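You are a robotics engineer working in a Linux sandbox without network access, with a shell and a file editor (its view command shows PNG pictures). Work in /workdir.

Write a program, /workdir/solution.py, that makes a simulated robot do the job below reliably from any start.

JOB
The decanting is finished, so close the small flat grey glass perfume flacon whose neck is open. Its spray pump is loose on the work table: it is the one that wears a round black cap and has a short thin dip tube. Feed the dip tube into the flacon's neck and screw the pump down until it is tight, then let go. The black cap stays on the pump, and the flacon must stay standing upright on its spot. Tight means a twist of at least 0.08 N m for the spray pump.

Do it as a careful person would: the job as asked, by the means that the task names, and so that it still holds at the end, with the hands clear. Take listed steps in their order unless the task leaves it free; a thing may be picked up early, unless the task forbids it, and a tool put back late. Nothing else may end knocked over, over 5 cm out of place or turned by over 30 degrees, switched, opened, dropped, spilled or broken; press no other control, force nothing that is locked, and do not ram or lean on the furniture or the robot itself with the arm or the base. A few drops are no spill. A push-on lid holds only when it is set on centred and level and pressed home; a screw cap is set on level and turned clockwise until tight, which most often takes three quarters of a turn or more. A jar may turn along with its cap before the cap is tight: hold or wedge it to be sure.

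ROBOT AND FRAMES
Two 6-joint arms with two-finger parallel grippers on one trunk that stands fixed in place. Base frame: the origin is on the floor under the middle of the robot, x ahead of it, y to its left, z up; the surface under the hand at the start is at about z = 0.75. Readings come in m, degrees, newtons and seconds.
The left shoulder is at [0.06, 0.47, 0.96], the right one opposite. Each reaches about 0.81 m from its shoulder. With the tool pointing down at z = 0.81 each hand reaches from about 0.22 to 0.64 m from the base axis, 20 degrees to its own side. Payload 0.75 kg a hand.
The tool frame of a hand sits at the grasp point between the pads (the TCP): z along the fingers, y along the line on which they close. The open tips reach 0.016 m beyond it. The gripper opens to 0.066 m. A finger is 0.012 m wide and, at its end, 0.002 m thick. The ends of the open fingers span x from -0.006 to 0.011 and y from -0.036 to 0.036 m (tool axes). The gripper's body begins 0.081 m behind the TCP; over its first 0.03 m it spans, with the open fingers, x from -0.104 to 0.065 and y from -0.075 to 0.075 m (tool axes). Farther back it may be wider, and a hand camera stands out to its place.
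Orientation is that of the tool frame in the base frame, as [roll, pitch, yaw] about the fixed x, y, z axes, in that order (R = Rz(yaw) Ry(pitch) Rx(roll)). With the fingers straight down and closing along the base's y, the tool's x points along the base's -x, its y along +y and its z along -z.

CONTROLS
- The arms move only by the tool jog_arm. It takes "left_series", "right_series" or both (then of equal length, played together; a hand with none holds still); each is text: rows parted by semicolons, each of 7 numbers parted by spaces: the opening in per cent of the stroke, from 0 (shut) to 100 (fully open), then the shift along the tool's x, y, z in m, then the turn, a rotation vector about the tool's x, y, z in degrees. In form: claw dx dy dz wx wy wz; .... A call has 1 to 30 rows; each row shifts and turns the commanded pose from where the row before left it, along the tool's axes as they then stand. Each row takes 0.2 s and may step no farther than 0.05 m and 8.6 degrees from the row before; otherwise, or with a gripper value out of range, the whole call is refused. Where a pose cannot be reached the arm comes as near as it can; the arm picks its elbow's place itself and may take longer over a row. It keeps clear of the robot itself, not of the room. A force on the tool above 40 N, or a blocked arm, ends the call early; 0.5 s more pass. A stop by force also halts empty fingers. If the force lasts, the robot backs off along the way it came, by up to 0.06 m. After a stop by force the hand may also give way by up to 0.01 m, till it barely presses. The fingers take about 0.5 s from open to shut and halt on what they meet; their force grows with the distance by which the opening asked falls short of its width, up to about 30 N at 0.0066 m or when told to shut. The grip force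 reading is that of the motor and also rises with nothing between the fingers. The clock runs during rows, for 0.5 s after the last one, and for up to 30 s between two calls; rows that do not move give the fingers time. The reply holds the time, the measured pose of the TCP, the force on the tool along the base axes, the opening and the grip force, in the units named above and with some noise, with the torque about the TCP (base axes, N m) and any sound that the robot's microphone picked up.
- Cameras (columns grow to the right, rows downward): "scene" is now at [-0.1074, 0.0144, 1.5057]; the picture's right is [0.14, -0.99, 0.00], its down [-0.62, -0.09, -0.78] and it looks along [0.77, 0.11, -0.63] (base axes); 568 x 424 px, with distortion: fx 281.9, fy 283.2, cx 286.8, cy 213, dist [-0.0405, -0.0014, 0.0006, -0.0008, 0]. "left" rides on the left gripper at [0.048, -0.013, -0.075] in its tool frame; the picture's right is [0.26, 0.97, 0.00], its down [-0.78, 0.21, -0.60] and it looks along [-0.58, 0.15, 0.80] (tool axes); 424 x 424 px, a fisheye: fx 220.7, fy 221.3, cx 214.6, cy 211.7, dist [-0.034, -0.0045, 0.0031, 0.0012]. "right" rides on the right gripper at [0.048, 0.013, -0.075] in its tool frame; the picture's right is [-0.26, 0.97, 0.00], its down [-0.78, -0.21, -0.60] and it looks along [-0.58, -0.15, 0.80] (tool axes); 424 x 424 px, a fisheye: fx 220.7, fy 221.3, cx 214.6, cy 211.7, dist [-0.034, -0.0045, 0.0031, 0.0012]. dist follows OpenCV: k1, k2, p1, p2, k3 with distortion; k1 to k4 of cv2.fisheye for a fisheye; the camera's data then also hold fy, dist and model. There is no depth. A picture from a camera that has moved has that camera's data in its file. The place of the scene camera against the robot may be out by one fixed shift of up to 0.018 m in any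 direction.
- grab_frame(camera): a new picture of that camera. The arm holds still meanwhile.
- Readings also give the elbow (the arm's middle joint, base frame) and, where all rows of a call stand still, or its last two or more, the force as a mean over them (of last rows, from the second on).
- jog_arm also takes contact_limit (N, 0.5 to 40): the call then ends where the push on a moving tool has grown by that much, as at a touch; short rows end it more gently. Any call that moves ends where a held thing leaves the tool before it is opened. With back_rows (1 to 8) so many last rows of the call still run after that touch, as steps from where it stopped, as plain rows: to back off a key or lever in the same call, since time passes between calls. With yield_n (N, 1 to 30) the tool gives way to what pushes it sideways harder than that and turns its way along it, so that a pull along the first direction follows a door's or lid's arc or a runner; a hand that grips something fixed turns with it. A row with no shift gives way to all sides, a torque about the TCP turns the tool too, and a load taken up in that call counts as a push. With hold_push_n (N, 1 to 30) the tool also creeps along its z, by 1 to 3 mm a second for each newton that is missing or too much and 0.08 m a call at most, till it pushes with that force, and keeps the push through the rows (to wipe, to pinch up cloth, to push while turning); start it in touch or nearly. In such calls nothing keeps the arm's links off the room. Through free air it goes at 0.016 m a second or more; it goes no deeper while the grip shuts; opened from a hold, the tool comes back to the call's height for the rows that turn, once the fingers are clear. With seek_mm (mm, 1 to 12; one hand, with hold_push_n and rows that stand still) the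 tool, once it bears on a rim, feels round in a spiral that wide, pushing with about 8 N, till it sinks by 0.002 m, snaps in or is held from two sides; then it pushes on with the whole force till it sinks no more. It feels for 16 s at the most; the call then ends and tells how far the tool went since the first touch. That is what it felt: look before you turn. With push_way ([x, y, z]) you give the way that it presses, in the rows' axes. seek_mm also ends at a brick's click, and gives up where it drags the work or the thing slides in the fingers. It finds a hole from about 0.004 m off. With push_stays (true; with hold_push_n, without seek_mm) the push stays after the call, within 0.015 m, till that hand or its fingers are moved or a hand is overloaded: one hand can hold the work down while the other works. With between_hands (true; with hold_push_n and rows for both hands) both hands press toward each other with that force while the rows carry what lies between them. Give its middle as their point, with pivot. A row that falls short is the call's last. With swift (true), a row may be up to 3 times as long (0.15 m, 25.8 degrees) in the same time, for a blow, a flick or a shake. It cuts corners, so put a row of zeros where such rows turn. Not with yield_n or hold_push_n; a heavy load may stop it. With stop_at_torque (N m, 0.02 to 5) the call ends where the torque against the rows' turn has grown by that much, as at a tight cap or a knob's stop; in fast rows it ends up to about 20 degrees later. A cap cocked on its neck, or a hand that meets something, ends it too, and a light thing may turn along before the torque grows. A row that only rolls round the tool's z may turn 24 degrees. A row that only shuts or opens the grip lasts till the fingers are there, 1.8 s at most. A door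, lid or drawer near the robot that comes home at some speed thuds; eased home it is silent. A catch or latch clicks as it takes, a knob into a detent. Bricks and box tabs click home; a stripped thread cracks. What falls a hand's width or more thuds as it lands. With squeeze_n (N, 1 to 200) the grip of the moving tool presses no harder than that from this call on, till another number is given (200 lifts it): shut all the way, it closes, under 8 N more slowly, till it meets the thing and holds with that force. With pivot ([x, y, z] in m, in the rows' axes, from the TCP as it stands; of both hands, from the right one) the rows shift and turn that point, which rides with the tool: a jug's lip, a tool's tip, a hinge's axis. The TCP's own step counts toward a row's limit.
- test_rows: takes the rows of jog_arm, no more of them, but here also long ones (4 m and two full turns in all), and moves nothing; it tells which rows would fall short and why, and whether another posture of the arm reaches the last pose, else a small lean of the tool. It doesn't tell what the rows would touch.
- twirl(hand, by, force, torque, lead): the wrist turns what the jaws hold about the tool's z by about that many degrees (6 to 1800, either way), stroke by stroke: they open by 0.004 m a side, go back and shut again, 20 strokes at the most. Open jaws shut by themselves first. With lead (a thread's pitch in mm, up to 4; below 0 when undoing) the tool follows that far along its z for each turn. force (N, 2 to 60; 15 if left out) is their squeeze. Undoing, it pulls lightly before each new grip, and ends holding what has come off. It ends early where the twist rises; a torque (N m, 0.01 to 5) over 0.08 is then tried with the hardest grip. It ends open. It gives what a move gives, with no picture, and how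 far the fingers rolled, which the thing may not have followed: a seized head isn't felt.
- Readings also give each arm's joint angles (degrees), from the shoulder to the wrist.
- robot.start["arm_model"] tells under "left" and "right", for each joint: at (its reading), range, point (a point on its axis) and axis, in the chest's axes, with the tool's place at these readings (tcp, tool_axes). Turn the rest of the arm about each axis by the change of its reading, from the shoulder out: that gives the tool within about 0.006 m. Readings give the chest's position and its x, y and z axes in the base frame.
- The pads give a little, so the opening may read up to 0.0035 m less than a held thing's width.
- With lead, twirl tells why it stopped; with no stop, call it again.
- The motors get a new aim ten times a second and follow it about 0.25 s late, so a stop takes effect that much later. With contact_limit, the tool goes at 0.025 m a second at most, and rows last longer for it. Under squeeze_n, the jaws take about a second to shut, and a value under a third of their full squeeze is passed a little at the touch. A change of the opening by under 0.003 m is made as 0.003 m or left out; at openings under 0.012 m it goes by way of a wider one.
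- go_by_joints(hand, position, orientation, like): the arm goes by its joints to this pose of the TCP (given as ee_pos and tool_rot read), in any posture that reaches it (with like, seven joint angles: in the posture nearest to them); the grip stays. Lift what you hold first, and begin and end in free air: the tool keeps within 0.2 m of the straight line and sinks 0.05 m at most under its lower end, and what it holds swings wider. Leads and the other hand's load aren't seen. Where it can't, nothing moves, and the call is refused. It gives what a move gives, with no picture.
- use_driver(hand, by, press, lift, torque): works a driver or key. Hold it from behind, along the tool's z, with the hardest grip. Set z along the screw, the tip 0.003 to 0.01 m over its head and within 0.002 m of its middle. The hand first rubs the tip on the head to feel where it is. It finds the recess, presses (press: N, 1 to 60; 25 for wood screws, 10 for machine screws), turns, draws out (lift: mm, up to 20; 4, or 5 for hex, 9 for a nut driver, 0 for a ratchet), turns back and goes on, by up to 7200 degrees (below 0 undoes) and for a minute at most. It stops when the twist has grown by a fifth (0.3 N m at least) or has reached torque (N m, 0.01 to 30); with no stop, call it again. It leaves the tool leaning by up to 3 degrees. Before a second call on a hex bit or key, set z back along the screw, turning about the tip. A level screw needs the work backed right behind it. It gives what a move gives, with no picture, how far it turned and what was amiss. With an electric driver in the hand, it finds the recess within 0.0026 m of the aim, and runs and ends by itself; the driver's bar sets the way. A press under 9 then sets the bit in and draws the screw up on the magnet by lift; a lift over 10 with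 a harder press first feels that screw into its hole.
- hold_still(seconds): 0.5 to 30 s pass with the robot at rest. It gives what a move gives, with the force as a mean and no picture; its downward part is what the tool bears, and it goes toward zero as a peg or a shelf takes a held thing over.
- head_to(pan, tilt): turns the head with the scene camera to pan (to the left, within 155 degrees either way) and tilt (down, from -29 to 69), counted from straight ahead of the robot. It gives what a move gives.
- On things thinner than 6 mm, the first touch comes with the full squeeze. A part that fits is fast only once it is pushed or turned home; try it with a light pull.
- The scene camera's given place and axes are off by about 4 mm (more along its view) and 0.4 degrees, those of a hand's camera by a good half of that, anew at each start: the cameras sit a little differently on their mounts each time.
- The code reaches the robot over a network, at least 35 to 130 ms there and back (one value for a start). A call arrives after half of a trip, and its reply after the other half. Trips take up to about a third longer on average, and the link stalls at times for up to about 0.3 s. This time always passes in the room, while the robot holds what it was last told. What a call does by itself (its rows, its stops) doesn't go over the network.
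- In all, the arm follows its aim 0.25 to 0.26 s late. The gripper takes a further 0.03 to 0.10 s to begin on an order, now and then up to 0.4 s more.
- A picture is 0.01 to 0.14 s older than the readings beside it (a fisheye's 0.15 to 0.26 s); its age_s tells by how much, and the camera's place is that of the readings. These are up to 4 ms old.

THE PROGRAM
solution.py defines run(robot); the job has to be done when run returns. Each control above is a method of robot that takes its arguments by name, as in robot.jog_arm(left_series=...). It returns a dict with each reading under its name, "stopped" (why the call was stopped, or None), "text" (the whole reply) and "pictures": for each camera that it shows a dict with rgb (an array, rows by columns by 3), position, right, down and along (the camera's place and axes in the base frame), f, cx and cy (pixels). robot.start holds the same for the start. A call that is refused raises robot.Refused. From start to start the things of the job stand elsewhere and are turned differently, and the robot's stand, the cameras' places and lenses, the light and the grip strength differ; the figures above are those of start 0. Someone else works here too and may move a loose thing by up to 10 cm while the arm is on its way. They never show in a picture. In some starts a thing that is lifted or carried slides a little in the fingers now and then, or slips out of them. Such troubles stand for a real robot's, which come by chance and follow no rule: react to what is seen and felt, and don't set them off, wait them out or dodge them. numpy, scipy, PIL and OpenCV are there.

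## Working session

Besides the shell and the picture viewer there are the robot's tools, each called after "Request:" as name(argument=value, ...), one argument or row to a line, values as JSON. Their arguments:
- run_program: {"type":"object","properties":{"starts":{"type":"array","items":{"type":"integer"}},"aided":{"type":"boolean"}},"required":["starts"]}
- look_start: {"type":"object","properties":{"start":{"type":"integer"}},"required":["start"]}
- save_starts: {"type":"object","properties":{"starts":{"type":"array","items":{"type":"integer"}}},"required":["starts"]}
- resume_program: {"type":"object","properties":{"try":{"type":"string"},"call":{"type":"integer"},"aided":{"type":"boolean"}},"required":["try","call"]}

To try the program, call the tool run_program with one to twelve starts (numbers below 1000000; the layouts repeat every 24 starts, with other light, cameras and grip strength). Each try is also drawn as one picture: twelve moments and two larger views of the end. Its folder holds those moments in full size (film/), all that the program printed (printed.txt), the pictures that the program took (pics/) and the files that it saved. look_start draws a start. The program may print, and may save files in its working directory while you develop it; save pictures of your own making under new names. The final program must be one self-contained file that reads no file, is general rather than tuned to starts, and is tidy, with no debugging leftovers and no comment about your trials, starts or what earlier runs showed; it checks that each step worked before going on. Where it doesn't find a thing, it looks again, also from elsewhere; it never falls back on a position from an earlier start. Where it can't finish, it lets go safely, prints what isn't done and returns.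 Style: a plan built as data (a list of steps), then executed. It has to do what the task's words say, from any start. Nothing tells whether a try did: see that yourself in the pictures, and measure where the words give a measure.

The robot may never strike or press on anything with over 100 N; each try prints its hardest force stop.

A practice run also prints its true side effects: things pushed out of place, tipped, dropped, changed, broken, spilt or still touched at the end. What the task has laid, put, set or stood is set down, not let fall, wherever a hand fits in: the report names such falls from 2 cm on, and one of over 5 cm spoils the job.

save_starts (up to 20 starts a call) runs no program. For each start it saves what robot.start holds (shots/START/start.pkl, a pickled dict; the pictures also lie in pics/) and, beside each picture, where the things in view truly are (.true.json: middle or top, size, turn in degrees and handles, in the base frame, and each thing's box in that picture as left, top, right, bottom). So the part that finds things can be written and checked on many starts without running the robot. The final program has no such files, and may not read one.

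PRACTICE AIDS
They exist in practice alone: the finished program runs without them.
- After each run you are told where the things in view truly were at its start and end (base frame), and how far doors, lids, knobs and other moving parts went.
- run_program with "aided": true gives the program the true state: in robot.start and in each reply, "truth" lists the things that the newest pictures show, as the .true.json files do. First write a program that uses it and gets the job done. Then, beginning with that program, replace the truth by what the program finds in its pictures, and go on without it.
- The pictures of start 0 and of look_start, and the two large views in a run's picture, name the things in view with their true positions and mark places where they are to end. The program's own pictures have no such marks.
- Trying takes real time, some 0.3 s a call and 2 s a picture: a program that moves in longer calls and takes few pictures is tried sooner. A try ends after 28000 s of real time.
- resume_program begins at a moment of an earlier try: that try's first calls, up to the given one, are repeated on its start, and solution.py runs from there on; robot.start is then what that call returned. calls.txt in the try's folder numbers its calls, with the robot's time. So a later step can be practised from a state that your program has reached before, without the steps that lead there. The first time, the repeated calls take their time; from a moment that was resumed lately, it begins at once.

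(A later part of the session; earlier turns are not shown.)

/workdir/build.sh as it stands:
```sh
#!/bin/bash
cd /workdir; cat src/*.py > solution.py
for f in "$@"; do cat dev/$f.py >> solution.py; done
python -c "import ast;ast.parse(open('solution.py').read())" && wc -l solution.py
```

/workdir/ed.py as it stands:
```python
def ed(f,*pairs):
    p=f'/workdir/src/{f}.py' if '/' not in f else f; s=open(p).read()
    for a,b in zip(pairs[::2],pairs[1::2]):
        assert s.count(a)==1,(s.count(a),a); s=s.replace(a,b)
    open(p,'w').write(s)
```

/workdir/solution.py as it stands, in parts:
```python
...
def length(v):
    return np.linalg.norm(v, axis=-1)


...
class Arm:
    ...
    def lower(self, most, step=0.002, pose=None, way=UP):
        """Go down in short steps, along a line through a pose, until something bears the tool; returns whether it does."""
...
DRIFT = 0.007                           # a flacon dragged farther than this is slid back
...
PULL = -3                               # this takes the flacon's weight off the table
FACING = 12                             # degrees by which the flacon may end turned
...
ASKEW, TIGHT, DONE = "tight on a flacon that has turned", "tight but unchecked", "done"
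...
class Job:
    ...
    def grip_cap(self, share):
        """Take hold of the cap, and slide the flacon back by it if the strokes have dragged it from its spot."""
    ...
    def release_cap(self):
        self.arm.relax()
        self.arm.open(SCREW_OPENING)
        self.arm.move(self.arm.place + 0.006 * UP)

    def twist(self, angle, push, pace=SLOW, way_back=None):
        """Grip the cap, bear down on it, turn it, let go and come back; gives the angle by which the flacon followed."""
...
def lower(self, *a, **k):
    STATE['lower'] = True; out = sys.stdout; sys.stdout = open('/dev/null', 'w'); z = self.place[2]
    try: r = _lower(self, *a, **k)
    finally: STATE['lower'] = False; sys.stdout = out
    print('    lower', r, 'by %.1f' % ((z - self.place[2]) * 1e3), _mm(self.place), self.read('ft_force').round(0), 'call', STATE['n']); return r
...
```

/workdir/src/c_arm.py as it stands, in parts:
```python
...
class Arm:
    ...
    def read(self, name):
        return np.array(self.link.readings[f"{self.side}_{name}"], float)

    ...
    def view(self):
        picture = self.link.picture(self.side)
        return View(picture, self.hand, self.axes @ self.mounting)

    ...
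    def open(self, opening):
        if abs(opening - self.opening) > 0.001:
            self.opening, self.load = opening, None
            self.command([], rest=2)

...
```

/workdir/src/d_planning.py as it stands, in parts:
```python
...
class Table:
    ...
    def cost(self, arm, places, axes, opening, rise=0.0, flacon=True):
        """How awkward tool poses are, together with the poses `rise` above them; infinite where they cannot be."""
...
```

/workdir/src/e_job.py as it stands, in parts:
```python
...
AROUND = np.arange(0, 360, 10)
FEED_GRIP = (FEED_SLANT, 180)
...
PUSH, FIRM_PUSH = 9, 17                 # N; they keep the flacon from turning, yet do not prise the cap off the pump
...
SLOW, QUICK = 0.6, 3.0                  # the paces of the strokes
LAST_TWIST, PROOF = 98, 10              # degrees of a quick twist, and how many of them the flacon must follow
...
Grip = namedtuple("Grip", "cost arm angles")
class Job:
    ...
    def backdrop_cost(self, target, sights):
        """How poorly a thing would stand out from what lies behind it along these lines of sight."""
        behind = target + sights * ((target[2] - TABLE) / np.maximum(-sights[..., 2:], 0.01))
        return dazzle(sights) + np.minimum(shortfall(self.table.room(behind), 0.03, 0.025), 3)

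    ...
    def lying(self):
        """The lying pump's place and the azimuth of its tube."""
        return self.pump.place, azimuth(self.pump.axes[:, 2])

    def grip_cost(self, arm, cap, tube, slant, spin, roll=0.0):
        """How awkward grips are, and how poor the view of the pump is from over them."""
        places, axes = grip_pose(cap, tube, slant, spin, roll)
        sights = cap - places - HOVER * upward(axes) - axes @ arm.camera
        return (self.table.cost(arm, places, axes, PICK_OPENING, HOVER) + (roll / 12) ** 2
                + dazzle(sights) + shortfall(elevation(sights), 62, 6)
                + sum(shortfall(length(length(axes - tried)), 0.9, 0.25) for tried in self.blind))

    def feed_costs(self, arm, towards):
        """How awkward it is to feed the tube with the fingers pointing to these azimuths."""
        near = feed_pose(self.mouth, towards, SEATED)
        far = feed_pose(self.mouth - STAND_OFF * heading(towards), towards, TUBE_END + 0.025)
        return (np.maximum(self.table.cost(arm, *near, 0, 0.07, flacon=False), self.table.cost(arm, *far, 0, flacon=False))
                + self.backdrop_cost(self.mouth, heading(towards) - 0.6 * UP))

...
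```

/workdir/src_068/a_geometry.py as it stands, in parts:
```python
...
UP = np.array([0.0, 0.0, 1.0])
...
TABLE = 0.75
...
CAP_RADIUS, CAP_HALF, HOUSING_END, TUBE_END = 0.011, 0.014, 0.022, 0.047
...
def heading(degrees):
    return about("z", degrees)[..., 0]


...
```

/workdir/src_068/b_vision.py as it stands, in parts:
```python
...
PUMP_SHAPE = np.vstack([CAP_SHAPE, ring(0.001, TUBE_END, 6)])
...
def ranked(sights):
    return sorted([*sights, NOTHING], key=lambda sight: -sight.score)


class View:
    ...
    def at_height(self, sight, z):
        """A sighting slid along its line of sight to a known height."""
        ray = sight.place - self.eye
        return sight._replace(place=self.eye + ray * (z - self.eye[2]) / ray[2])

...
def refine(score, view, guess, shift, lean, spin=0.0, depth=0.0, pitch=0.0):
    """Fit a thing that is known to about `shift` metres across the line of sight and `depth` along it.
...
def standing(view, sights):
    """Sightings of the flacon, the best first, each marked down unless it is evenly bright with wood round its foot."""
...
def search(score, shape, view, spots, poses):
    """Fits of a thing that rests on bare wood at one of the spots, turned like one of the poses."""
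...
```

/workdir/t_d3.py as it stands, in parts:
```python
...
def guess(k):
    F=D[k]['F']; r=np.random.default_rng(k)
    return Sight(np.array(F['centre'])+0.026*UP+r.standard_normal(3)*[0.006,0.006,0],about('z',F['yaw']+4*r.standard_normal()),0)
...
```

```bash
cd /workdir; cat dev/aid.py; cat t_s.py; cat ed.py
```

```text
# ======== development wrapper
import pickle, traceback, sys
np.set_printoptions(precision=4, suppress=True, linewidth=170)
LOG = []; STATE = {'n': 0, 'truth': {}, 'time': 0}
NAMES = {'small perfume flacon': 'F', 'round flacon cap': 'C', 'spray pump': 'P'}
def _mm(v): return np.round(np.asarray(v) * 1000, 1)
_call = Link.call
def call(self, control, **a):
    r = _call(self, control, **a); STATE['n'] += 1; STATE['time'] = self.readings.get('time')
    T = {}
    for t in r.get('truth') or []:
        if t['name'] in NAMES:
            k = NAMES[t['name']]
            if k == 'P':
                c = [x for x in r['truth'] if x['name'] == 'round flacon cap']
                if not c or length(np.array(c[0]['centre']) - t['centre']) > 0.035: continue
            T[k] = (np.array(t['centre']), t['yaw'], t['tilt'])
    if control == 'grab_frame':
        STATE['truth'] = T
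        for p in r['pictures'].values(): p['n'] = STATE['n']; p['cam'] = a['camera']; p['truth'] = T; p['boxes'] = {NAMES[t['name']]: t.get('box') for t in r.get('truth') or [] if NAMES.get(t['name']) in T and length(np.array(t['centre']) - T[NAMES[t['name']]][0]) < 1e-6}
        print('  [%d t=%.0f] %s' % (STATE['n'], STATE['time'], a['camera']), ' '.join('%s%s y%.0f t%.0f' % (k, _mm(v[0]).astype(int), v[1], v[2]) for k, v in sorted(T.items())))
    elif r.get('stopped') or r.get('sound'): print('  [%d] stop' % STATE['n'], r.get('stopped'), r.get('sound'))
    odd = [l for l in r.get('text', '').split('\n') if l and not l.startswith(('left', 'right', 'time:', 'chest', 'head', 'truth'))]
    if odd and control != 'grab_frame': print('  [%d] TEXT' % STATE['n'], ' | '.join(odd)[:300])
    return r
Link.call = call
def _kind(score): return 'flacon' if score in (body_score, open_score) else 'closed' if score is closed_score else 'pump'
_refine = refine
def refine(score, view, guess, *a, **k):
    s = _refine(score, view, guess, *a, **k); kind = _kind(score); T = view.picture.get('truth', {})
    t = T.get('F' if kind != 'pump' else 'C'); e = _mm(s.place - t[0] - (0.026 * UP if kind != 'pump' else 0)) if t else None
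    if not STATE.get('seek'): print('      %s %.2f moved %s err %s ax %s' % (kind, s.score, _mm(s.place - guess.place), e, s.axes[:, 2].round(2)), 'yaw %.0f' % wrap(azimuth(s.axes[:, 0]) - t[1], 180) if t and kind != 'pump' else '')
    if not STATE.get('seek'): LOG.append(dict(op='refine', kind=kind, n=view.picture.get('n'), guess=tuple(guess), args=a, kw=getattr(score, 'keywords', {}), out=tuple(s), step=STATE.get('step')))
    return s
_seek = seek
def seek(score, view, guess, *a, **k):
    STATE['seek'] = True; s = _seek(score, view, guess, *a, **k); STATE['seek'] = False; kind = _kind(score); T = view.picture.get('truth', {})
    t = T.get('F' if kind != 'pump' else 'C'); e = _mm(s.place - t[0] - (0.026 * UP if kind != 'pump' else 0)) if t else None
    print('      seek %s %.2f moved %s err %s ax %s' % (kind, s.score, _mm(s.place - guess.place), e, s.axes[:, 2].round(2)))
    LOG.append(dict(op='seek', kind=kind, n=view.picture.get('n'), guess=tuple(guess), args=a, out=tuple(s), step=STATE.get('step')))
    return s
PICS = {}
def _logged(f, kind):
    def g(view, centre, half):
        r = f(view, centre, half); s = r[0]
        print('      search %s %.2f/%.2f %s az %.0f' % (kind, s.score, r[1].score if len(r) > 1 else 0, _mm(s.place), azimuth(s.axes[:, 0 if kind == 'flacon' else 2])))
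        LOG.append(dict(op='search', kind=kind, n=view.picture.get('n'), args=(centre, half), out=tuple(s), step=STATE.get('step')))
        return r
    return g
search_pump, search_flacon = _logged(search_pump, 'pump'), _logged(search_flacon, 'flacon')
_view = View.__init__
def _init(self, picture, hand=None, correction=0.0):
    _view(self, picture, hand, correction); picture = dict(picture, hand=hand, position=self.eye); PICS[picture.get('n', -len(PICS))] = picture
_mount = mounting_error
def mounting_error(view):
    e = _mount(view); print('  mounting', _mm(e)); return e
_seek_open = seek_open
def seek_open(view, guess):
    STATE['seek'] = True; s = _seek_open(view, guess); STATE['seek'] = False; t = view.picture.get('truth', {}).get('F')
    print('      seek open %.2f moved %s err %s ax %s' % (s.score, _mm(s.place - guess.place), _mm(s.place - t[0] - 0.026 * UP) if t else None, s.axes[:, 2].round(2)))
    LOG.append(dict(op='seek', kind='flacon', n=view.picture.get('n'), guess=tuple(guess), args=(), out=tuple(s), step=STATE.get('step'))); return s
View.__init__ = _init
def _trace(cls, name, show):
    f = getattr(cls, name)
    def g(self, *a, **k):
        r = f(self, *a, **k); print('   ', name, show(self, r, *a)); return r
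    setattr(cls, name, g)
_best = lambda s, r: [(round(float(p[0]), 1), p[1].side, [int(x) for x in p[2]]) for a in s.arms for p in [min((p for p in r if p[1] is a), key=lambda p: p[0])]]
_trace(Job, 'plan_carry', _best)
_trace(Job, 'plan_feed_grip', _best)
_trace(Job, 'plan_feed', lambda s, r: (r[0], r[1].round(3), r[2][:, 2].round(2), r[2][:, 0].round(2)))
_trace(Arm, 'shut', lambda s, r, f: (s.side, float(s.read('gripper_width')), float(s.read('grip_force')), s.place, s.read('ft_force')))
_sight_mouth = Job.sight_mouth
def sight_mouth(self, shown):
    n0 = len(LOG); r = _sight_mouth(self, shown)
    T = STATE['truth']; out = '    sight_mouth way %s tube %s' % (_mm(r[0]), r[1].round(3)); true = None
    if len(T) == 3:
        true = T['F'][0] + 0.026 * UP - T['C'][0], unit(T['P'][0] - T['C'][0])
        out += ' TRUE %s %s t%s ERR %s' % (_mm(true[0]), true[1].round(2), T['C'][2], _mm(r[0] - true[0]))
    LOG.append(dict(op='mouth', n=STATE['n'], first=n0, shown=shown, out=r, true=true)); print(out)
    return (true[0], r[1]) if CHEAT and true else r
Job.sight_mouth = sight_mouth
_trace(Job, 'plan_stroke', lambda s, r: (r.arm.side, r.span, r.first[:, 2].round(2), r.first[:, 0].round(2)))
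_trace(Stroke, 'learn', lambda s, r, *a: 'lean %.1f tilt %s drift %s' % (np.degrees(s.leans[a[0]][1]), turn_vector(s.arm.tilt).round(1), _mm(s.drift)))
_trace(Job, 'twist', lambda s, r, *a: 'followed %.0f spun %.0f turned %.0f %s' % (r, s.spun, s.turned, np.round(a, 1)))
_trace(Job, 'seat_collar', lambda s, r, h: 'over by %.1f' % (1e3 * (s.arm.place[2] - h)))
_trace(Job, 'capped', lambda s, r, v, *a: '%s cap %.2f body %.2f' % (r, mark(capped_score, v, *s.table.flacon[:2]), mark(body_score, v, *s.table.flacon[:2])))
_trace(Arm, 'move', lambda s, r, p, *a: '%s to %s miss %s F %s call %d' % (s.side, _mm(p), _mm(s.place - p), s.read('ft_force').round(0), STATE['n']) if not STATE.get('lower') else '\b')
_lower = Arm.lower
def lower(self, *a, **k):
    STATE['lower'] = True; out = sys.stdout; sys.stdout = open('/dev/null', 'w'); z = self.place[2]
    try: r = _lower(self, *a, **k)
    finally: STATE['lower'] = False; sys.stdout = out
    print('    lower', r, 'by %.1f' % ((z - self.place[2]) * 1e3), _mm(self.place), self.read('ft_force').round(0), 'call', STATE['n']); return r
Arm.lower = lower
def _pushy(name):
    f = getattr(Arm, name)
    def g(self, *a, **k):
        F = self.read('ft_force').round(0); z = _mm(self.place); r = f(self, *a, **k); print('   ', name, z, F, '->', _mm(self.place), self.read('ft_force').round(0), 'strain', self.strain.round(1), 'call', STATE['n'])
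        if name == 'bear_along':
            T = [self.read('ft_torque')]
            for _ in range(EXTRA): self.command([], rest=1); T.append(self.read('ft_torque'))
            LOG.append(dict(op='bear', n=STATE['n'], T=np.array(T), F=self.read('ft_force'), axes=self.axes, place=self.place, joints=self.joints, strain=self.strain, rows=len(a[0]), grip=float(self.read('grip_force')), side=self.side))
        if PEEK and name == 'bear_along': self.link.call('grab_frame', camera=self.side)
        return r
    setattr(Arm, name, g)
_pushy('relax'); _pushy('bear_along')
_command = Arm.command
def command(self, aims, *a, **k):
    before = (self.aim.copy(), self.joints, self.place, self.strain); r = _command(self, aims, *a, **k)
    LOG.append(dict(op='cmd', n=STATE['n'], side=self.side, before=before, aim=self.aim.copy(), joints=self.joints, place=self.place, strain=self.strain, bias=self.bias.copy(), F=self.read('ft_force'), text=self.link.readings.get('text', '')[:200]))
    return r
Arm.command = command
def _marked(step):
    def action(job):
        if STATE['n'] > 900: raise SystemExit('too many calls')
        STATE['step'] = step.aim; print('== call', STATE['n'], 't', STATE['time']); return step.action(job)
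    return step._replace(action=action)
PLAN[:] = [_marked(s) for s in PLAN]
_run = run
def run(robot):
    out = sys.stdout; sys.stdout = open('debug.txt', 'w')
    try:
        if robot.start['time'] > 1: resume(robot)
        _run(robot)
    except BaseException: traceback.print_exc(file=sys.stdout)
    finally:
        pickle.dump((LOG, PICS), open('log.pkl', 'wb')); sys.stdout.close(); sys.stdout = out
        print(''.join(open('debug.txt').readlines()[-1:])[:200])

def resume(robot):
    aims = {}; print(robot.start.keys())
    if 'arm_model' not in robot.start: robot.start['arm_model'] = pickle.load(open('/workdir/shots/0/start.pkl', 'rb'))['arm_model']
    for side in ('left', 'right'):
        place = np.array(robot.start[side + '_ee_pos']) + 0.02 * UP; rot = robot.start[side + '_tool_rot']
        r = robot.go_by_joints(hand=side, position=list(place), orientation=list(rot), like=list(robot.start[side + '_joint angles'])); robot.start.update(r)
        aims[side] = Linkage(robot.start, side).joints(place, Rotation.from_euler('xyz', rot, degrees=True).as_matrix())
    robot.start['pictures'] = {c: robot.grab_frame(camera=c)['pictures'][c] for c in ('scene', 'left', 'right')}
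    _init = Job.__init__
    def init(self, robot):
        _init(self, robot); self.state = ON_NECK
        for arm in self.arms: arm.aim = aims[arm.side]; print(arm.side, 'strain', arm.strain)
        F = [t for t in robot.grab_frame(camera='left')['truth'] + robot.grab_frame(camera='right')['truth'] if t['name'] == 'small perfume flacon'][0]
        self.table.flacon = Sight(np.array(F['centre']) + 0.026 * UP + [0.004, -0.004, 0], about('z', F['yaw']), 1)
        self.feeds = [0]
    Job.__init__ = init
EXTRA = 0; CHEAT = False; PEEK = False
"per-stroke summary: t_s.py 032_start50 ..."
import sys,re,glob,pickle,numpy as np
np.set_printoptions(precision=2,suppress=True,linewidth=200,floatmode='fixed',sign=' ')
for d in sorted(sum([glob.glob(f'runs/{a}*') for a in sys.argv[1:]],[])):
    t=open(f'{d}/debug.txt').read(); L,P=pickle.load(open(f'{d}/log.pkl','rb'))
    B=[e for e in L if e['op']=='bear']
    print(d[5:],re.findall('mounting (.*)',t),re.findall('== (call.*)',t)[-1], *['\n   '+re.sub(' +',' ',l.strip())[:100] for l in t.splitlines() if re.match('setback|TEST',l)][:8])
    pics=sorted(n for n in P if 'C' in P[n].get('truth',{}) and 'F' in P[n]['truth'])
    groups=[]
    for e in B:
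        if e['rows']==0: groups.append([])
        groups[-1].append(e)
    tot=0
    for k,g in enumerate(groups):
        a=P[max(n for n in pics if n<g[0]['n'])]['truth']; later=[n for n in pics if n>g[-1]['n']]
        if not later: continue
        b=P[min(later)]['truth']; c=(a['C'][1]-b['C'][1]+60)%360-60; f=(a["F"][1]-b["F"][1]+180)%360-180; est=(re.findall(r'twist followed (\S+)',t)+['?']*30)[k]; tot+=c-f
        if k==0: print('   %s lean %.0f grip %.0f'%(g[0]['side'],np.degrees(np.arccos(-g[0]['axes'][2,2])),g[0]['grip']))
        print('   cap %3d fl %3d (%3s) tot %3d z%d'%(c,f,est,tot,b['C'][0][2]*1e3+.5),'mv',((b['F'][0]-a['F'][0])*1e3).round().astype(int)[:2],'T',np.array([100*e['T'].mean(0)@e['axes'][:,2] for e in g]).round().astype(int),'Fz',np.array([e['F'][2] for e in g]).round().astype(int),'dz %.0f'%((g[-1]['place'][2]-g[0]['place'][2])*1e3))
    if groups: F0,F1=P[pics[0]]['truth']['F'],P[pics[-1]]['truth']['F']; print('   END turned %d moved %.0f'%((F0[1]-F1[1]+180)%360-180,1e3*np.linalg.norm(F0[0]-F1[0])))
def ed(f,*pairs):
    p=f'/workdir/src/{f}.py' if '/' not in f else f; s=open(p).read()
    for a,b in zip(pairs[::2],pairs[1::2]):
        assert s.count(a)==1,(s.count(a),a); s=s.replace(a,b)
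    open(p,'w').write(s)
```

```bash
cd /workdir; export OMP_NUM_THREADS=1; python t_s.py 069; awk '/turn the flacon to face/,0' runs/069_start75/debug.txt | cut -c1-200 | head -90
```

```text
069_start74 ['[ 1.  -0.8 -4.5]', '[1.2 1.5 2.6]'] call 418 t 594.7 
   TEST keys ['stopped', 'text', 'time', 'chest position', 'chest axes', 'head pan, tilt', 'heard', 'tr 
   TEST popped {'F': (array([ 0.292, -0.078, 0.776]), -46.0, 0), 'C': (array([ 0.292, -0.078, 0.81 ]),  
   setback: the cap has come loose on the pump
   right lean 3 grip 27
   cap 149 fl   2 (  1) tot 147 z810 mv [ 1 -4] T [  0 -11] Fz [ 12  11] dz -1
   cap 149 fl   1 (  1) tot 295 z809 mv [ 1 -3] T [-2  0] Fz [ 12  14] dz -1
   cap 149 fl   3 (  2) tot 441 z809 mv [-1  5] T [ 10 -17] Fz [ 11  16] dz -1
   cap 133 fl   2 (  5) tot 572 z809 mv [ 0  0] T [ 1 -7] Fz [ 15  13] dz -1
   cap  -1 fl  -1 (  1) tot 572 z810 mv [ 1 -3] T [  4 -10] Fz [ 17  13] dz 1
   cap  97 fl   1 (  5) tot 668 z810 mv [ 0 -1] T [-3 -3] Fz [ 16  18] dz -0
   cap   0 fl   0 (  3) tot 668 z809 mv [-1  2] T [-7] Fz [ 18] dz 0
   cap 138 fl   4 (  9) tot 802 z809 mv [ 2 -1] T [ -1 -19] Fz [ 16  14] dz -1
   cap 149 fl   4 ( 24) tot 947 z809 mv [ 2 -2] T [-5 -3] Fz [ 14  17] dz -0
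   cap 149 fl   3 ( 32) tot 1093 z809 mv [ 6 -2] T [-4 -3] Fz [ 14  16] dz -0
   cap 138 fl   5 (-88) tot 1226 z809 mv [-8  2] T [  5 -17] Fz [ 12  16] dz -0
   cap  80 fl  24 (  ?) tot 1282 z809 mv [-2 -3] T [ -1 -11] Fz [ 18  16] dz -3
   cap  89 fl  34 (  ?) tot 1337 z809 mv [-1 -3] T [ 0 -4] Fz [ 15  17] dz -1
   cap 271 fl -86 (  ?) tot 1694 z809 mv [ 8  9] T [ 2 -1] Fz [-10  -5] dz 3
   END turned -5 moved 8
069_start75 ['[ 0.7  2.9 -0.9]', '[-3.4 -1.1  6.1]'] call 452 t 661.8 
   TEST keys ['stopped', 'text', 'time', 'chest position', 'chest axes', 'head pan, tilt', 'heard', 'tr 
   TEST popped {'F': (array([0.431, 0.066, 0.776]), -98.0, 0), 'C': (array([0.431, 0.066, 0.81 ]), 156. 
   setback: the cap has come loose on the pump
   left lean 2 grip 24
   cap 153 fl   1 ( -0) tot 152 z810 mv [ 0 -1] T [ 1 -1] Fz [ 14   5] dz -1
   cap 150 fl   1 (  3) tot 301 z809 mv [-1  2] T [-3 -3] Fz [ 14   9] dz -3
   cap 150 fl   6 (  3) tot 445 z809 mv [ 2 -1] T [ 3 -2] Fz [ 16  11] dz -1
   cap 133 fl   7 (  7) tot 571 z809 mv [ 1  1] T [-2 -6] Fz [ 16  11] dz -3
   cap  -3 fl  -3 ( 14) tot 571 z809 mv [-2 -1] T [ 2  4  5] Fz [ 21  14   7] dz -0
   cap  -2 fl   1 ( 38) tot 568 z810 mv [ 0 -1] T [ 1 -6 -1] Fz [ 21  15   7] dz -1
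   cap  90 fl  -2 ( 25) tot 660 z810 mv [ 0  0] T [ 1  0] Fz [ 18  14] dz -5
   cap   0 fl   0 ( 31) tot 660 z809 mv [ 0  0] T [ 3] Fz [ 18] dz 0
   cap 142 fl  13 (  6) tot 789 z809 mv [ 4 -3] T [ 2 -6] Fz [ 12   7] dz -2
   cap 149 fl  37 ( 30) tot 901 z809 mv [ 2  5] T [ -1 -12] Fz [14 -6] dz -0
   cap 149 fl  25 ( 49) tot 1025 z809 mv [-4 -3] T [ 0 -1] Fz [13 -1] dz -0
   cap 150 fl  29 (145) tot 1146 z809 mv [-1  4] T [ 3 -6] Fz [ 12   0] dz -1
   cap  74 fl   6 (  ?) tot 1214 z809 mv [ 2  0] T [ 2 -3] Fz [ 10  12] dz 0
   cap  83 fl  35 (  ?) tot 1262 z809 mv [ 0  3] T [ 0 -7] Fz [ 16  11] dz -5
   cap  84 fl  48 (  ?) tot 1298 z809 mv [-5 -5] T [ 3 -9] Fz [ 14  12] dz -6
   cap 146 fl 147 (  ?) tot 1297 z809 mv [ 4 -6] T [ 9 -6] Fz [-8 -6] dz 14
   END turned -17 moved 8
069_start76 ['[ 2.5 -0.2 -1.7]', '[ 2.5 -1.3 -0.7]'] call 393 t 514.4 
   TEST keys ['stopped', 'text', 'time', 'chest position', 'chest axes', 'head pan, tilt', 'heard', 'tr 
   TEST popped {'F': (array([0.458, 0.059, 0.776]), 115.0, 0), 'C': (array([0.458, 0.059, 0.81 ]), 22.0
   left lean 7 grip 33
   cap 149 fl  -1 ( -1) tot 150 z810 mv [ 0  0] T [ 3  2] Fz [ 12   8] dz -0
   cap 150 fl   1 (  2) tot 299 z809 mv [ 0  0] T [ 0 -5] Fz [ 15   8] dz 0
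   cap 149 fl   5 (  5) tot 443 z809 mv [ 0  0] T [ 7  0] Fz [ 11   7] dz 0
   cap 137 fl   9 (  9) tot 571 z809 mv [ 2 -2] T [ 0 -1] Fz [ 10   8] dz 1
   cap   0 fl   0 (  7) tot 571 z809 mv [ 6  2] T [ 4  1 -4] Fz [ 19  12   7] dz 1
   cap   0 fl   0 ( 38) tot 571 z809 mv [ 5  2] T [ 4 -6  3] Fz [ 19  13   8] dz -0
   cap  -1 fl   0 ( 41) tot 570 z810 mv [ 0  1] T [ 10   8] Fz [ 16  14] dz 4
   cap  84 fl   9 (-97) tot 645 z809 mv [-14  -1] T [ 2  3] Fz [ 15  14] dz -3
   cap  85 fl  37 ( -4) tot 693 z809 mv [ 0 -3] T [ 1  6] Fz [ 17  12] dz -1
   cap  89 fl  39 (  ?) tot 743 z809 mv [-1 -1] T [ 11   0] Fz [ 17  16] dz -0
   cap 260 fl -100 (  ?) tot 1103 z809 mv [-1 -8] T [ 5 -3] Fz [-8  0] dz 4
   cap  -4 fl  -3 (  ?) tot 1102 z809 mv [ 6  6] T [ 2 -2] Fz [-10   0] dz 4
   END turned -2 moved 8
069_start77 ['[ 3.3  1.2 -0.4]', '[-1.1 -0.2  0.7]'] call 361 t 498.6 
   TEST keys ['stopped', 'text', 'time', 'chest position', 'chest axes', 'head pan, tilt', 'heard', 'tr 
   TEST popped {'F': (array([ 0.425, -0.129, 0.776]), 170.0, 0), 'C': (array([ 0.425, -0.129, 0.81 ]), 
   right lean 2 grip 33
   cap 149 fl  11 (  9) tot 138 z810 mv [ 0 -3] T [ 0 -8] Fz [15 -3] dz -0
   cap 149 fl   0 (  1) tot 287 z809 mv [ 1  0] T [ 7 -2] Fz [ 11   6] dz -1
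   cap 150 fl   4 (  2) tot 433 z809 mv [-1 -2] T [ 5 -9] Fz [ 10   4] dz -0
   cap 131 fl   2 (  2) tot 562 z809 mv [ 0 -1] T [ 4 -8] Fz [ 11  12] dz -0
   cap   3 fl  -2 ( 19) tot 567 z810 mv [ 3  1] T [-2  8] Fz [ 16  15] dz 0
   cap  80 fl  19 (  8) tot 628 z809 mv [-2 -2] T [ 7  1] Fz [ 17  16] dz -4
   cap  67 fl   8 (-36) tot 687 z809 mv [-1  5] T [ 5 -8] Fz [ 17  13] dz -7
   cap -41 fl -41 ( -6) tot 687 z809 mv [ 10   2] T [ 7 -1] Fz [-9 -6] dz 3
   cap  -4 fl  -4 (  4) tot 687 z809 mv [-3  1] T [ 7  4] Fz [-6 -8] dz 3
   cap   2 fl   2 ( -4) tot 687 z809 mv [ 2  2] T [ 4 -3] Fz [-9 -7] dz 3
   cap  -2 fl  -2 (  0) tot 687 z809 mv [-2 -1] T [ 7  7] Fz [-10  -8] dz 4
   cap   2 fl   1 (  ?) tot 688 z809 mv [ 1 -1] T [ 1 -4] Fz [-10  -7] dz 3
   END turned 0 moved 11
turn the flacon to face as it did
== call 431 t 627.0
    move left to [432.5  76.5 820.1] miss [-1.6  3.3 -1.4] F [ 6. -5. -6.] call 436
    relax [430.9  79.8 818.7] [ 6. -5. -6.] -> [429.7  79.8 819.1] [-10.  10.  -3.] strain [ 0.5  0.  -0.1 -1.6 -2.2 -0.4] call 437
    shut ('left', 0.0202, 23.8, array([0.4298, 0.0796, 0.8194]), array([-2.8,  3.5,  0.5]))
    bear_along [429.8  79.6 819.4] [-3.  4.  0.] -> [428.2  78.8 819.8] [ 0.  0. -8.] strain [ 0.2 -1.2 -1.3 -1.9  0.2 -0. ] call 439
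    bear_along [428.2  78.8 819.8] [ 0.  0. -8.] -> [431.6  68.9 833.3] [ 8. -8. -6.] strain [ 0.6 -1.   1.1 -2.  -0.8 -3. ] call 441
    lower False by 7.8 [431.6  68.8 825.5] [-18.  18.   1.] call 444
    relax [431.6  68.8 825.5] [-18.  18.   1.] -> [431.4  68.  827.1] [-6.  5. -2.] strain [ 0.4 -0.1  0.7 -1.1 -3.1 -0.4] call 445
    move left to [431.8  67.6 833.1] miss [-0.8 -0.1 -2.4] F [ 4. -4. -8.] call 447
    move left to [432.5  76.5 822.1] miss [1.6 1.5 1.2] F [ 5. -6.  5.] call 448
  [449 t=657] left C[433  61 809] y169 t0 F[433  61 776] y-76 t0
      seek closed 1.15 moved [ 2.4 -7.8  3.2] err [ 0.6  7.2 -2.8] ax [0.03 0.01 1.  ]
      closed 1.15 moved [ 0.   0.1 -0.1] err [ 0.7  7.3 -2.9] ax [0.03 0.01 1.  ] yaw 5
    capped True cap 0.63 body 0.52
    twist followed 145 spun -8 turned 424 [153.4  -3. ]
let go
== call 449 t 657.0
look at the closed flacon
== call 452 t 661.8
  [455 t=666] left C[433  61 809] y169 t0 F[433  61 776] y-76 t0
      seek closed 1.33 moved [-2.   3.2 -3.8] err [-1.3 10.5 -6.7] ax [0.01 0.01 1.  ]
      closed 1.34 moved [-0.1 -0.  -0.2] err [-1.4 10.5 -6.8] ax [0.03 0.01 1.  ] yaw 1
    capped True cap 0.69 body 0.65
done: the pump is tight on the flacon
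```

```bash
cd /workdir; export OMP_NUM_THREADS=1; cat > t_z.py <<'E'
import sys,re,glob,numpy as np
for d in sorted(sum([glob.glob(f'runs/{a}*') for a in sys.argv[1:]],[])):
    try: ls=open(f'{d}/debug.txt').read().splitlines()
    except: continue
    out=[];cur=[];e=None
    for l in ls:
        m=re.match(r'\s+closed \S+ moved \[.*?\] err \[(.*?)\]',l)
        if m: e=np.array(m[1].split(),float)
        if l.strip().startswith('learn') and e is not None:
            cur.append(e[2])
            if len(cur)==3: out.append('z(0->.5,1) %5.1f %5.1f'%(cur[1]-cur[2],cur[0]-cur[2])); cur=[]
    B=re.findall(r'bear_along \[(.*?)\] \[(.*?)\] -> \[(.*?)\] \[(.*?)\]','\n'.join(ls))
    dz=[(float(c.split()[2])-float(a.split()[2]),float(f.split()[2])) for a,b,c,f in B[1:8:2]]
    print(d[5:],' | '.join(out[:3]),' dz',' '.join('%.1f/%.0f'%x for x in dz))
E
python t_z.py 054 055 056 057 058 059 060 069
```

```text
054_start29 z(0->.5,1)  -0.3   1.6 | z(0->.5,1)  -2.8  -1.1  dz -1.1/-2 -2.0/-0 -1.0/1 -1.0/0
054_start42 z(0->.5,1)  -0.5  -0.6 | z(0->.5,1)  -6.1  -2.1  dz -3.1/8 -2.9/5 -2.6/6 -2.8/6
054_start44 z(0->.5,1)  -1.0  -2.5 | z(0->.5,1)   1.2   0.4  dz -1.3/13 -1.3/12 -0.5/9 -0.2/12
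054_start48 z(0->.5,1)  -1.6  -3.1 | z(0->.5,1)  -2.5  -3.3  dz -5.2/8 -4.2/9 -3.8/9 -4.2/9
054_start49 z(0->.5,1)   0.0  -0.2 | z(0->.5,1)   2.1   0.6  dz -1.5/13 -1.6/12 -1.0/14 -0.5/13
054_start50 z(0->.5,1)  -0.5  -2.1 | z(0->.5,1)  -1.3  -3.3  dz -2.8/11 -3.1/13 -5.4/12 -4.2/13
054_start51 z(0->.5,1)  -0.8  -1.9 | z(0->.5,1)   0.4   6.3 | z(0->.5,1)   0.3  -0.6  dz -2.3/1 -2.0/-3 0.5/-2 0.5/-0
054_start52 z(0->.5,1)  -1.2   0.3 | z(0->.5,1)  -1.3   1.2  dz -0.6/6 -0.3/5 0.1/6 0.4/5
054_start53 z(0->.5,1)  -1.4   1.0 | z(0->.5,1)  -2.4  -0.1  dz -0.4/0 -0.7/0 -0.2/1 -0.3/-1
054_start54 z(0->.5,1)   1.8   3.8 | z(0->.5,1)   1.7   3.6  dz 4.3/8 4.2/8 4.2/8 5.2/9
054_start55 z(0->.5,1)  -0.6  -6.9 | z(0->.5,1)   0.2  -4.9  dz -7.5/6 -6.7/8 -6.7/8 -6.8/7
054_start71 z(0->.5,1)   5.4  10.4 | z(0->.5,1)   4.8  11.0  dz 8.6/10 8.9/8 8.7/11 8.1/12
055_start51 z(0->.5,1)   0.8   0.7  dz 
057_start51 z(0->.5,1)   0.2   0.3  dz -4.1/22
058_start35 z(0->.5,1)  -1.4  -0.1 | z(0->.5,1)  -2.4  -1.3  dz -1.5/1 -2.9/-0 -4.3/0 -1.0/3
058_start44 z(0->.5,1)  -1.6  -3.7 | z(0->.5,1)   0.3  -1.3  dz -1.8/16 -1.9/11 -0.7/15 -0.5/16
058_start51 z(0->.5,1)  -2.0   5.6 | z(0->.5,1)  -0.6   5.1  dz -0.3/6 0.0/4 0.5/4 0.6/6
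058_start56 z(0->.5,1)   1.6  -0.5 | z(0->.5,1)   0.0  -0.9  dz -1.1/8 -1.1/6 -1.9/6 -0.5/14
058_start57 z(0->.5,1)  -1.0   0.6 | z(0->.5,1)   0.0   0.5  dz -1.0/0 -1.3/8 -0.5/10 -0.2/12
058_start58 z(0->.5,1)   0.0   1.1 | z(0->.5,1)   1.7   1.7  dz -1.1/5 0.0/5 0.6/8 0.5/7
058_start59 z(0->.5,1)  -1.8  -0.1 | z(0->.5,1)  -0.5  -1.0  dz -1.2/1 -1.1/11 -0.4/6 -0.3/16
058_start60 z(0->.5,1)  -1.7  -1.0 | z(0->.5,1)  -3.7  -0.3  dz -1.2/1 -0.9/1 -0.8/0 -0.1/2
059_start51 z(0->.5,1)  -1.4   2.2 | z(0->.5,1)   1.0   2.1  dz -2.7/-2 -1.3/8 -1.1/12 -0.7/4
059_start61 z(0->.5,1)  -1.7  -1.8 | z(0->.5,1)  -2.5  -1.6  dz -1.5/2 -1.3/7 -0.4/2 -0.2/1
059_start62 z(0->.5,1)  -5.9  -6.6 | z(0->.5,1)  -1.8  -1.8  dz -2.5/6 -1.7/10 -2.6/6 -1.5/10
059_start63 z(0->.5,1)  -1.0  -2.5 | z(0->.5,1)   0.8  -3.0  dz -2.3/15 -2.1/16 -1.7/18 -0.9/17
059_start64 z(0->.5,1)  -1.9  -4.2 | z(0->.5,1)  -0.8  -3.8  dz -4.0/7 -4.5/9 -4.2/8 -4.5/8
059_start65 z(0->.5,1)   0.3   4.1 | z(0->.5,1)   0.9   3.8  dz -1.3/-1 -1.4/9 -0.6/9 -1.9/9
059_start66 z(0->.5,1)  -1.0  -1.4 | z(0->.5,1)  -0.6  -1.7  dz -2.4/6 -2.9/7 -2.9/9 -2.6/6
059_start67 z(0->.5,1)   1.7   1.9 | z(0->.5,1)  -3.1  -4.0  dz -1.3/6 -2.1/8 -1.6/2 -0.9/7
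060_start56 z(0->.5,1)  -0.1  -0.9 | z(0->.5,1)   1.0  -0.8  dz -0.8/3 -1.1/11 -1.1/12 -0.1/14
060_start59 z(0->.5,1)  -0.5  -0.2 | z(0->.5,1)   3.2  -0.9  dz -1.5/7 -1.1/15 -0.5/16 -0.4/15
060_start61 z(0->.5,1)   0.3   0.4 | z(0->.5,1)  -3.2  -2.9  dz -1.2/7 -1.7/5 -0.8/2 -0.6/2
060_start67 z(0->.5,1)   0.8  -1.1 | z(0->.5,1)  -1.8  -2.5  dz -2.6/14 -2.9/7 -0.8/9 -1.2/8
069_start74 z(0->.5,1)   0.7   0.5 | z(0->.5,1)   1.4  -1.3 | z(0->.5,1)   1.1   0.1  dz -1.0/11 -1.2/14 -0.7/16 -0.7/13
069_start75 z(0->.5,1)  -0.1   1.3 | z(0->.5,1)  -0.2   1.3 | z(0->.5,1)   0.1  -0.3  dz -1.4/5 -2.8/9 -0.6/11 -3.2/11
069_start76 z(0->.5,1)  -2.1  -0.4 | z(0->.5,1)  -2.4  -0.2  dz -0.2/8 0.1/8 0.4/7 0.8/8
069_start77 z(0->.5,1)  -0.3   1.6 | z(0->.5,1)  -0.5  -1.0  dz -0.4/-3 -1.0/6 -0.4/4 -0.3/12
```

```bash
cd /workdir; export OMP_NUM_THREADS=1; rm -rf src_069; cp -r src src_069; python - <<'E'
from ed import ed
ed('e_job','''        if push < 0:
            arm.lower(0.008)
''','''        if push < 0:
            arm.lower(0.03)
''','''        for _ in range(5):
            if abs(self.spun) > FACING or length(self.stroke.drift) > DRIFT:
                self.twist(-self.spun, PULL)
        self.state = TIGHT
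''','''        for _ in range(4):
            if abs(self.spun) > FACING:
                self.twist(-self.spun, PULL)
        if length(self.stroke.drift) > DRIFT:
            self.grip_cap(0.0)
            self.release_cap()
        self.state = TIGHT
''')
E
./build.sh; awk 'length>120 {print FILENAME":"FNR": "length}' src/*.py; python -m pyflakes solution.py 2>&1 | head; python - <<'E'
import re,ast
s=open('/workdir/solution.py').read(); t=ast.parse(s)
names=set()
for n in ast.walk(t):
    if isinstance(n,(ast.FunctionDef,ast.ClassDef)): names.add(n.name)
    if isinstance(n,ast.Name) and isinstance(n.ctx,ast.Store): names.add(n.id)
    if isinstance(n,ast.Attribute) and isinstance(n.ctx,ast.Store): names.add(n.attr)
print([n for n in names if len(re.findall(r'\b'+n+r'\b',s))<2])
for f in ast.walk(t):
    if isinstance(f,ast.FunctionDef):
        st={n.id for n in ast.walk(f) if isinstance(n,ast.Name) and isinstance(n.ctx,ast.Store)}|{a.arg for a in f.args.args}
        ld={n.id for n in ast.walk(f) if isinstance(n,ast.Name) and isinstance(n.ctx,ast.Load)}
        u=st-ld-{'_'}
        if u: print(f.name,u)
E
```

```text
1740 solution.py
src/b_vision.py:12: 124
src/b_vision.py:54: 127
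src/b_vision.py:285: 121
src/b_vision.py:311: 123
src/b_vision.py:316: 126
src/b_vision.py:404: 124
src/c_arm.py:257: 123
src/e_job.py:157: 122
src/e_job.py:192: 123
src/e_job.py:197: 121
src/e_job.py:531: 121
python3.13: No module named pyflakes
[]
plan_feed {'row'}
```

```bash
cd /workdir; export OMP_NUM_THREADS=1; python - <<'E'
from ed import ed
ed('b_vision',
'''FINGER_OUTLINE = np.array([[0.013, 0.0472, -0.008], [0.0093, 0.033, 0.016], [-0.001, 0.033, 0.016], [-0.008, 0.033, -0.02]])
''','''FINGER_OUTLINE = np.array([[0.013, 0.0472, -0.008], [0.0093, 0.033, 0.016],
                           [-0.001, 0.033, 0.016], [-0.008, 0.033, -0.02]])
''',
'''        self.wood_tint, self.wood_light = (np.median(tints[wooden]), np.median(light[wooden])) if wooden.any() else (-0.4, 4.8)
''','''        self.wood_tint = np.median(tints[wooden]) if wooden.any() else -0.4
        self.wood_light = np.median(light[wooden]) if wooden.any() else 4.8
''',
'''    same, shifted = refine(score, view, before, play, 1000 * play, 1000 * play), refine(score, view, before, 0.003, 3, 3)
''','''    same = refine(score, view, before, play, 1000 * play, 1000 * play)
    shifted = refine(score, view, before, 0.003, 3, 3)
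''',
'''    """The flacon with its bare neck and its foot on wood; an arm's readings may put it some centimetres from the guess."""
''','''    """The flacon with its bare neck; an arm's readings may put it some centimetres from the guess."""
''',
'''    sights = [refine(body_score, view, start, 0.003, 3, spin=4, depth=0.005, pitch=2) for start in standing(view, starts)[:8]]
''','''    sights = [refine(body_score, view, start, 0.003, 3, spin=4, depth=0.005, pitch=2)
              for start in standing(view, starts)[:8]]
''',
'''    return ranked(view.at_height(sight, TABLE + CAP_RADIUS) for sight in search(pump_score, PUMP_SHAPE, view, spots, poses))
''','''    found = search(pump_score, PUMP_SHAPE, view, spots, poses)
    return ranked(view.at_height(sight, TABLE + CAP_RADIUS) for sight in found)
''')
ed('c_arm','''        """Go down in short steps, along a line through a pose, until something bears the tool; returns whether it does."""
''','''        """Go down in short steps, along a line through a pose; returns whether something came to bear the tool."""
''')
ed('e_job','''        self.pump = view.at_height(refine(pump_score, view, self.pump, doubt, 0, spin=3, depth=0.005), table + CAP_RADIUS)
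''','''        pump = refine(pump_score, view, self.pump, doubt, 0, spin=3, depth=0.005)
        self.pump = view.at_height(pump, table + CAP_RADIUS)
''','''        return (np.maximum(self.table.cost(arm, *near, 0, 0.07, flacon=False), self.table.cost(arm, *far, 0, flacon=False))
                + self.backdrop_cost(self.mouth, heading(towards) - 0.6 * UP))
''','''        costs = self.table.cost(arm, *near, 0, 0.07, flacon=False), self.table.cost(arm, *far, 0, flacon=False)
        return np.maximum(*costs) + self.backdrop_cost(self.mouth, heading(towards) - 0.6 * UP)
''','''        return [Grip(self.grip_cost(arm, *self.lying(), *FEED_GRIP) + self.feed_costs(arm, AROUND).min(), arm, FEED_GRIP)
                for arm in self.arms]
''','''        return [Grip(self.grip_cost(arm, *self.lying(), *FEED_GRIP) + self.feed_costs(arm, AROUND).min(),
                     arm, FEED_GRIP) for arm in self.arms]
''','''        """Grip the cap, bear down on it, turn it, let go and come back; gives the angle by which the flacon followed."""
''','''        """Grip the cap, bear down, turn it, let go and come back; gives the angle by which the flacon followed."""
''','''            if self.twist(LAST_TWIST, FIRM_PUSH - ease, QUICK) > PROOF:
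                self.twist(LAST_TWIST, FIRM_PUSH, QUICK)
''','''            if self.twist(LAST_TWIST, FIRM_PUSH - ease, QUICK) > PROOF:
                followed = self.twist(LAST_TWIST, FIRM_PUSH, QUICK)
                print(f"  the pressed-down flacon followed the last twist by {followed:.0f} degrees")
''')
E
./build.sh; awk 'length>120 {print FILENAME":"FNR": "length}' src/*.py
```

```text
1747 solution.py
```

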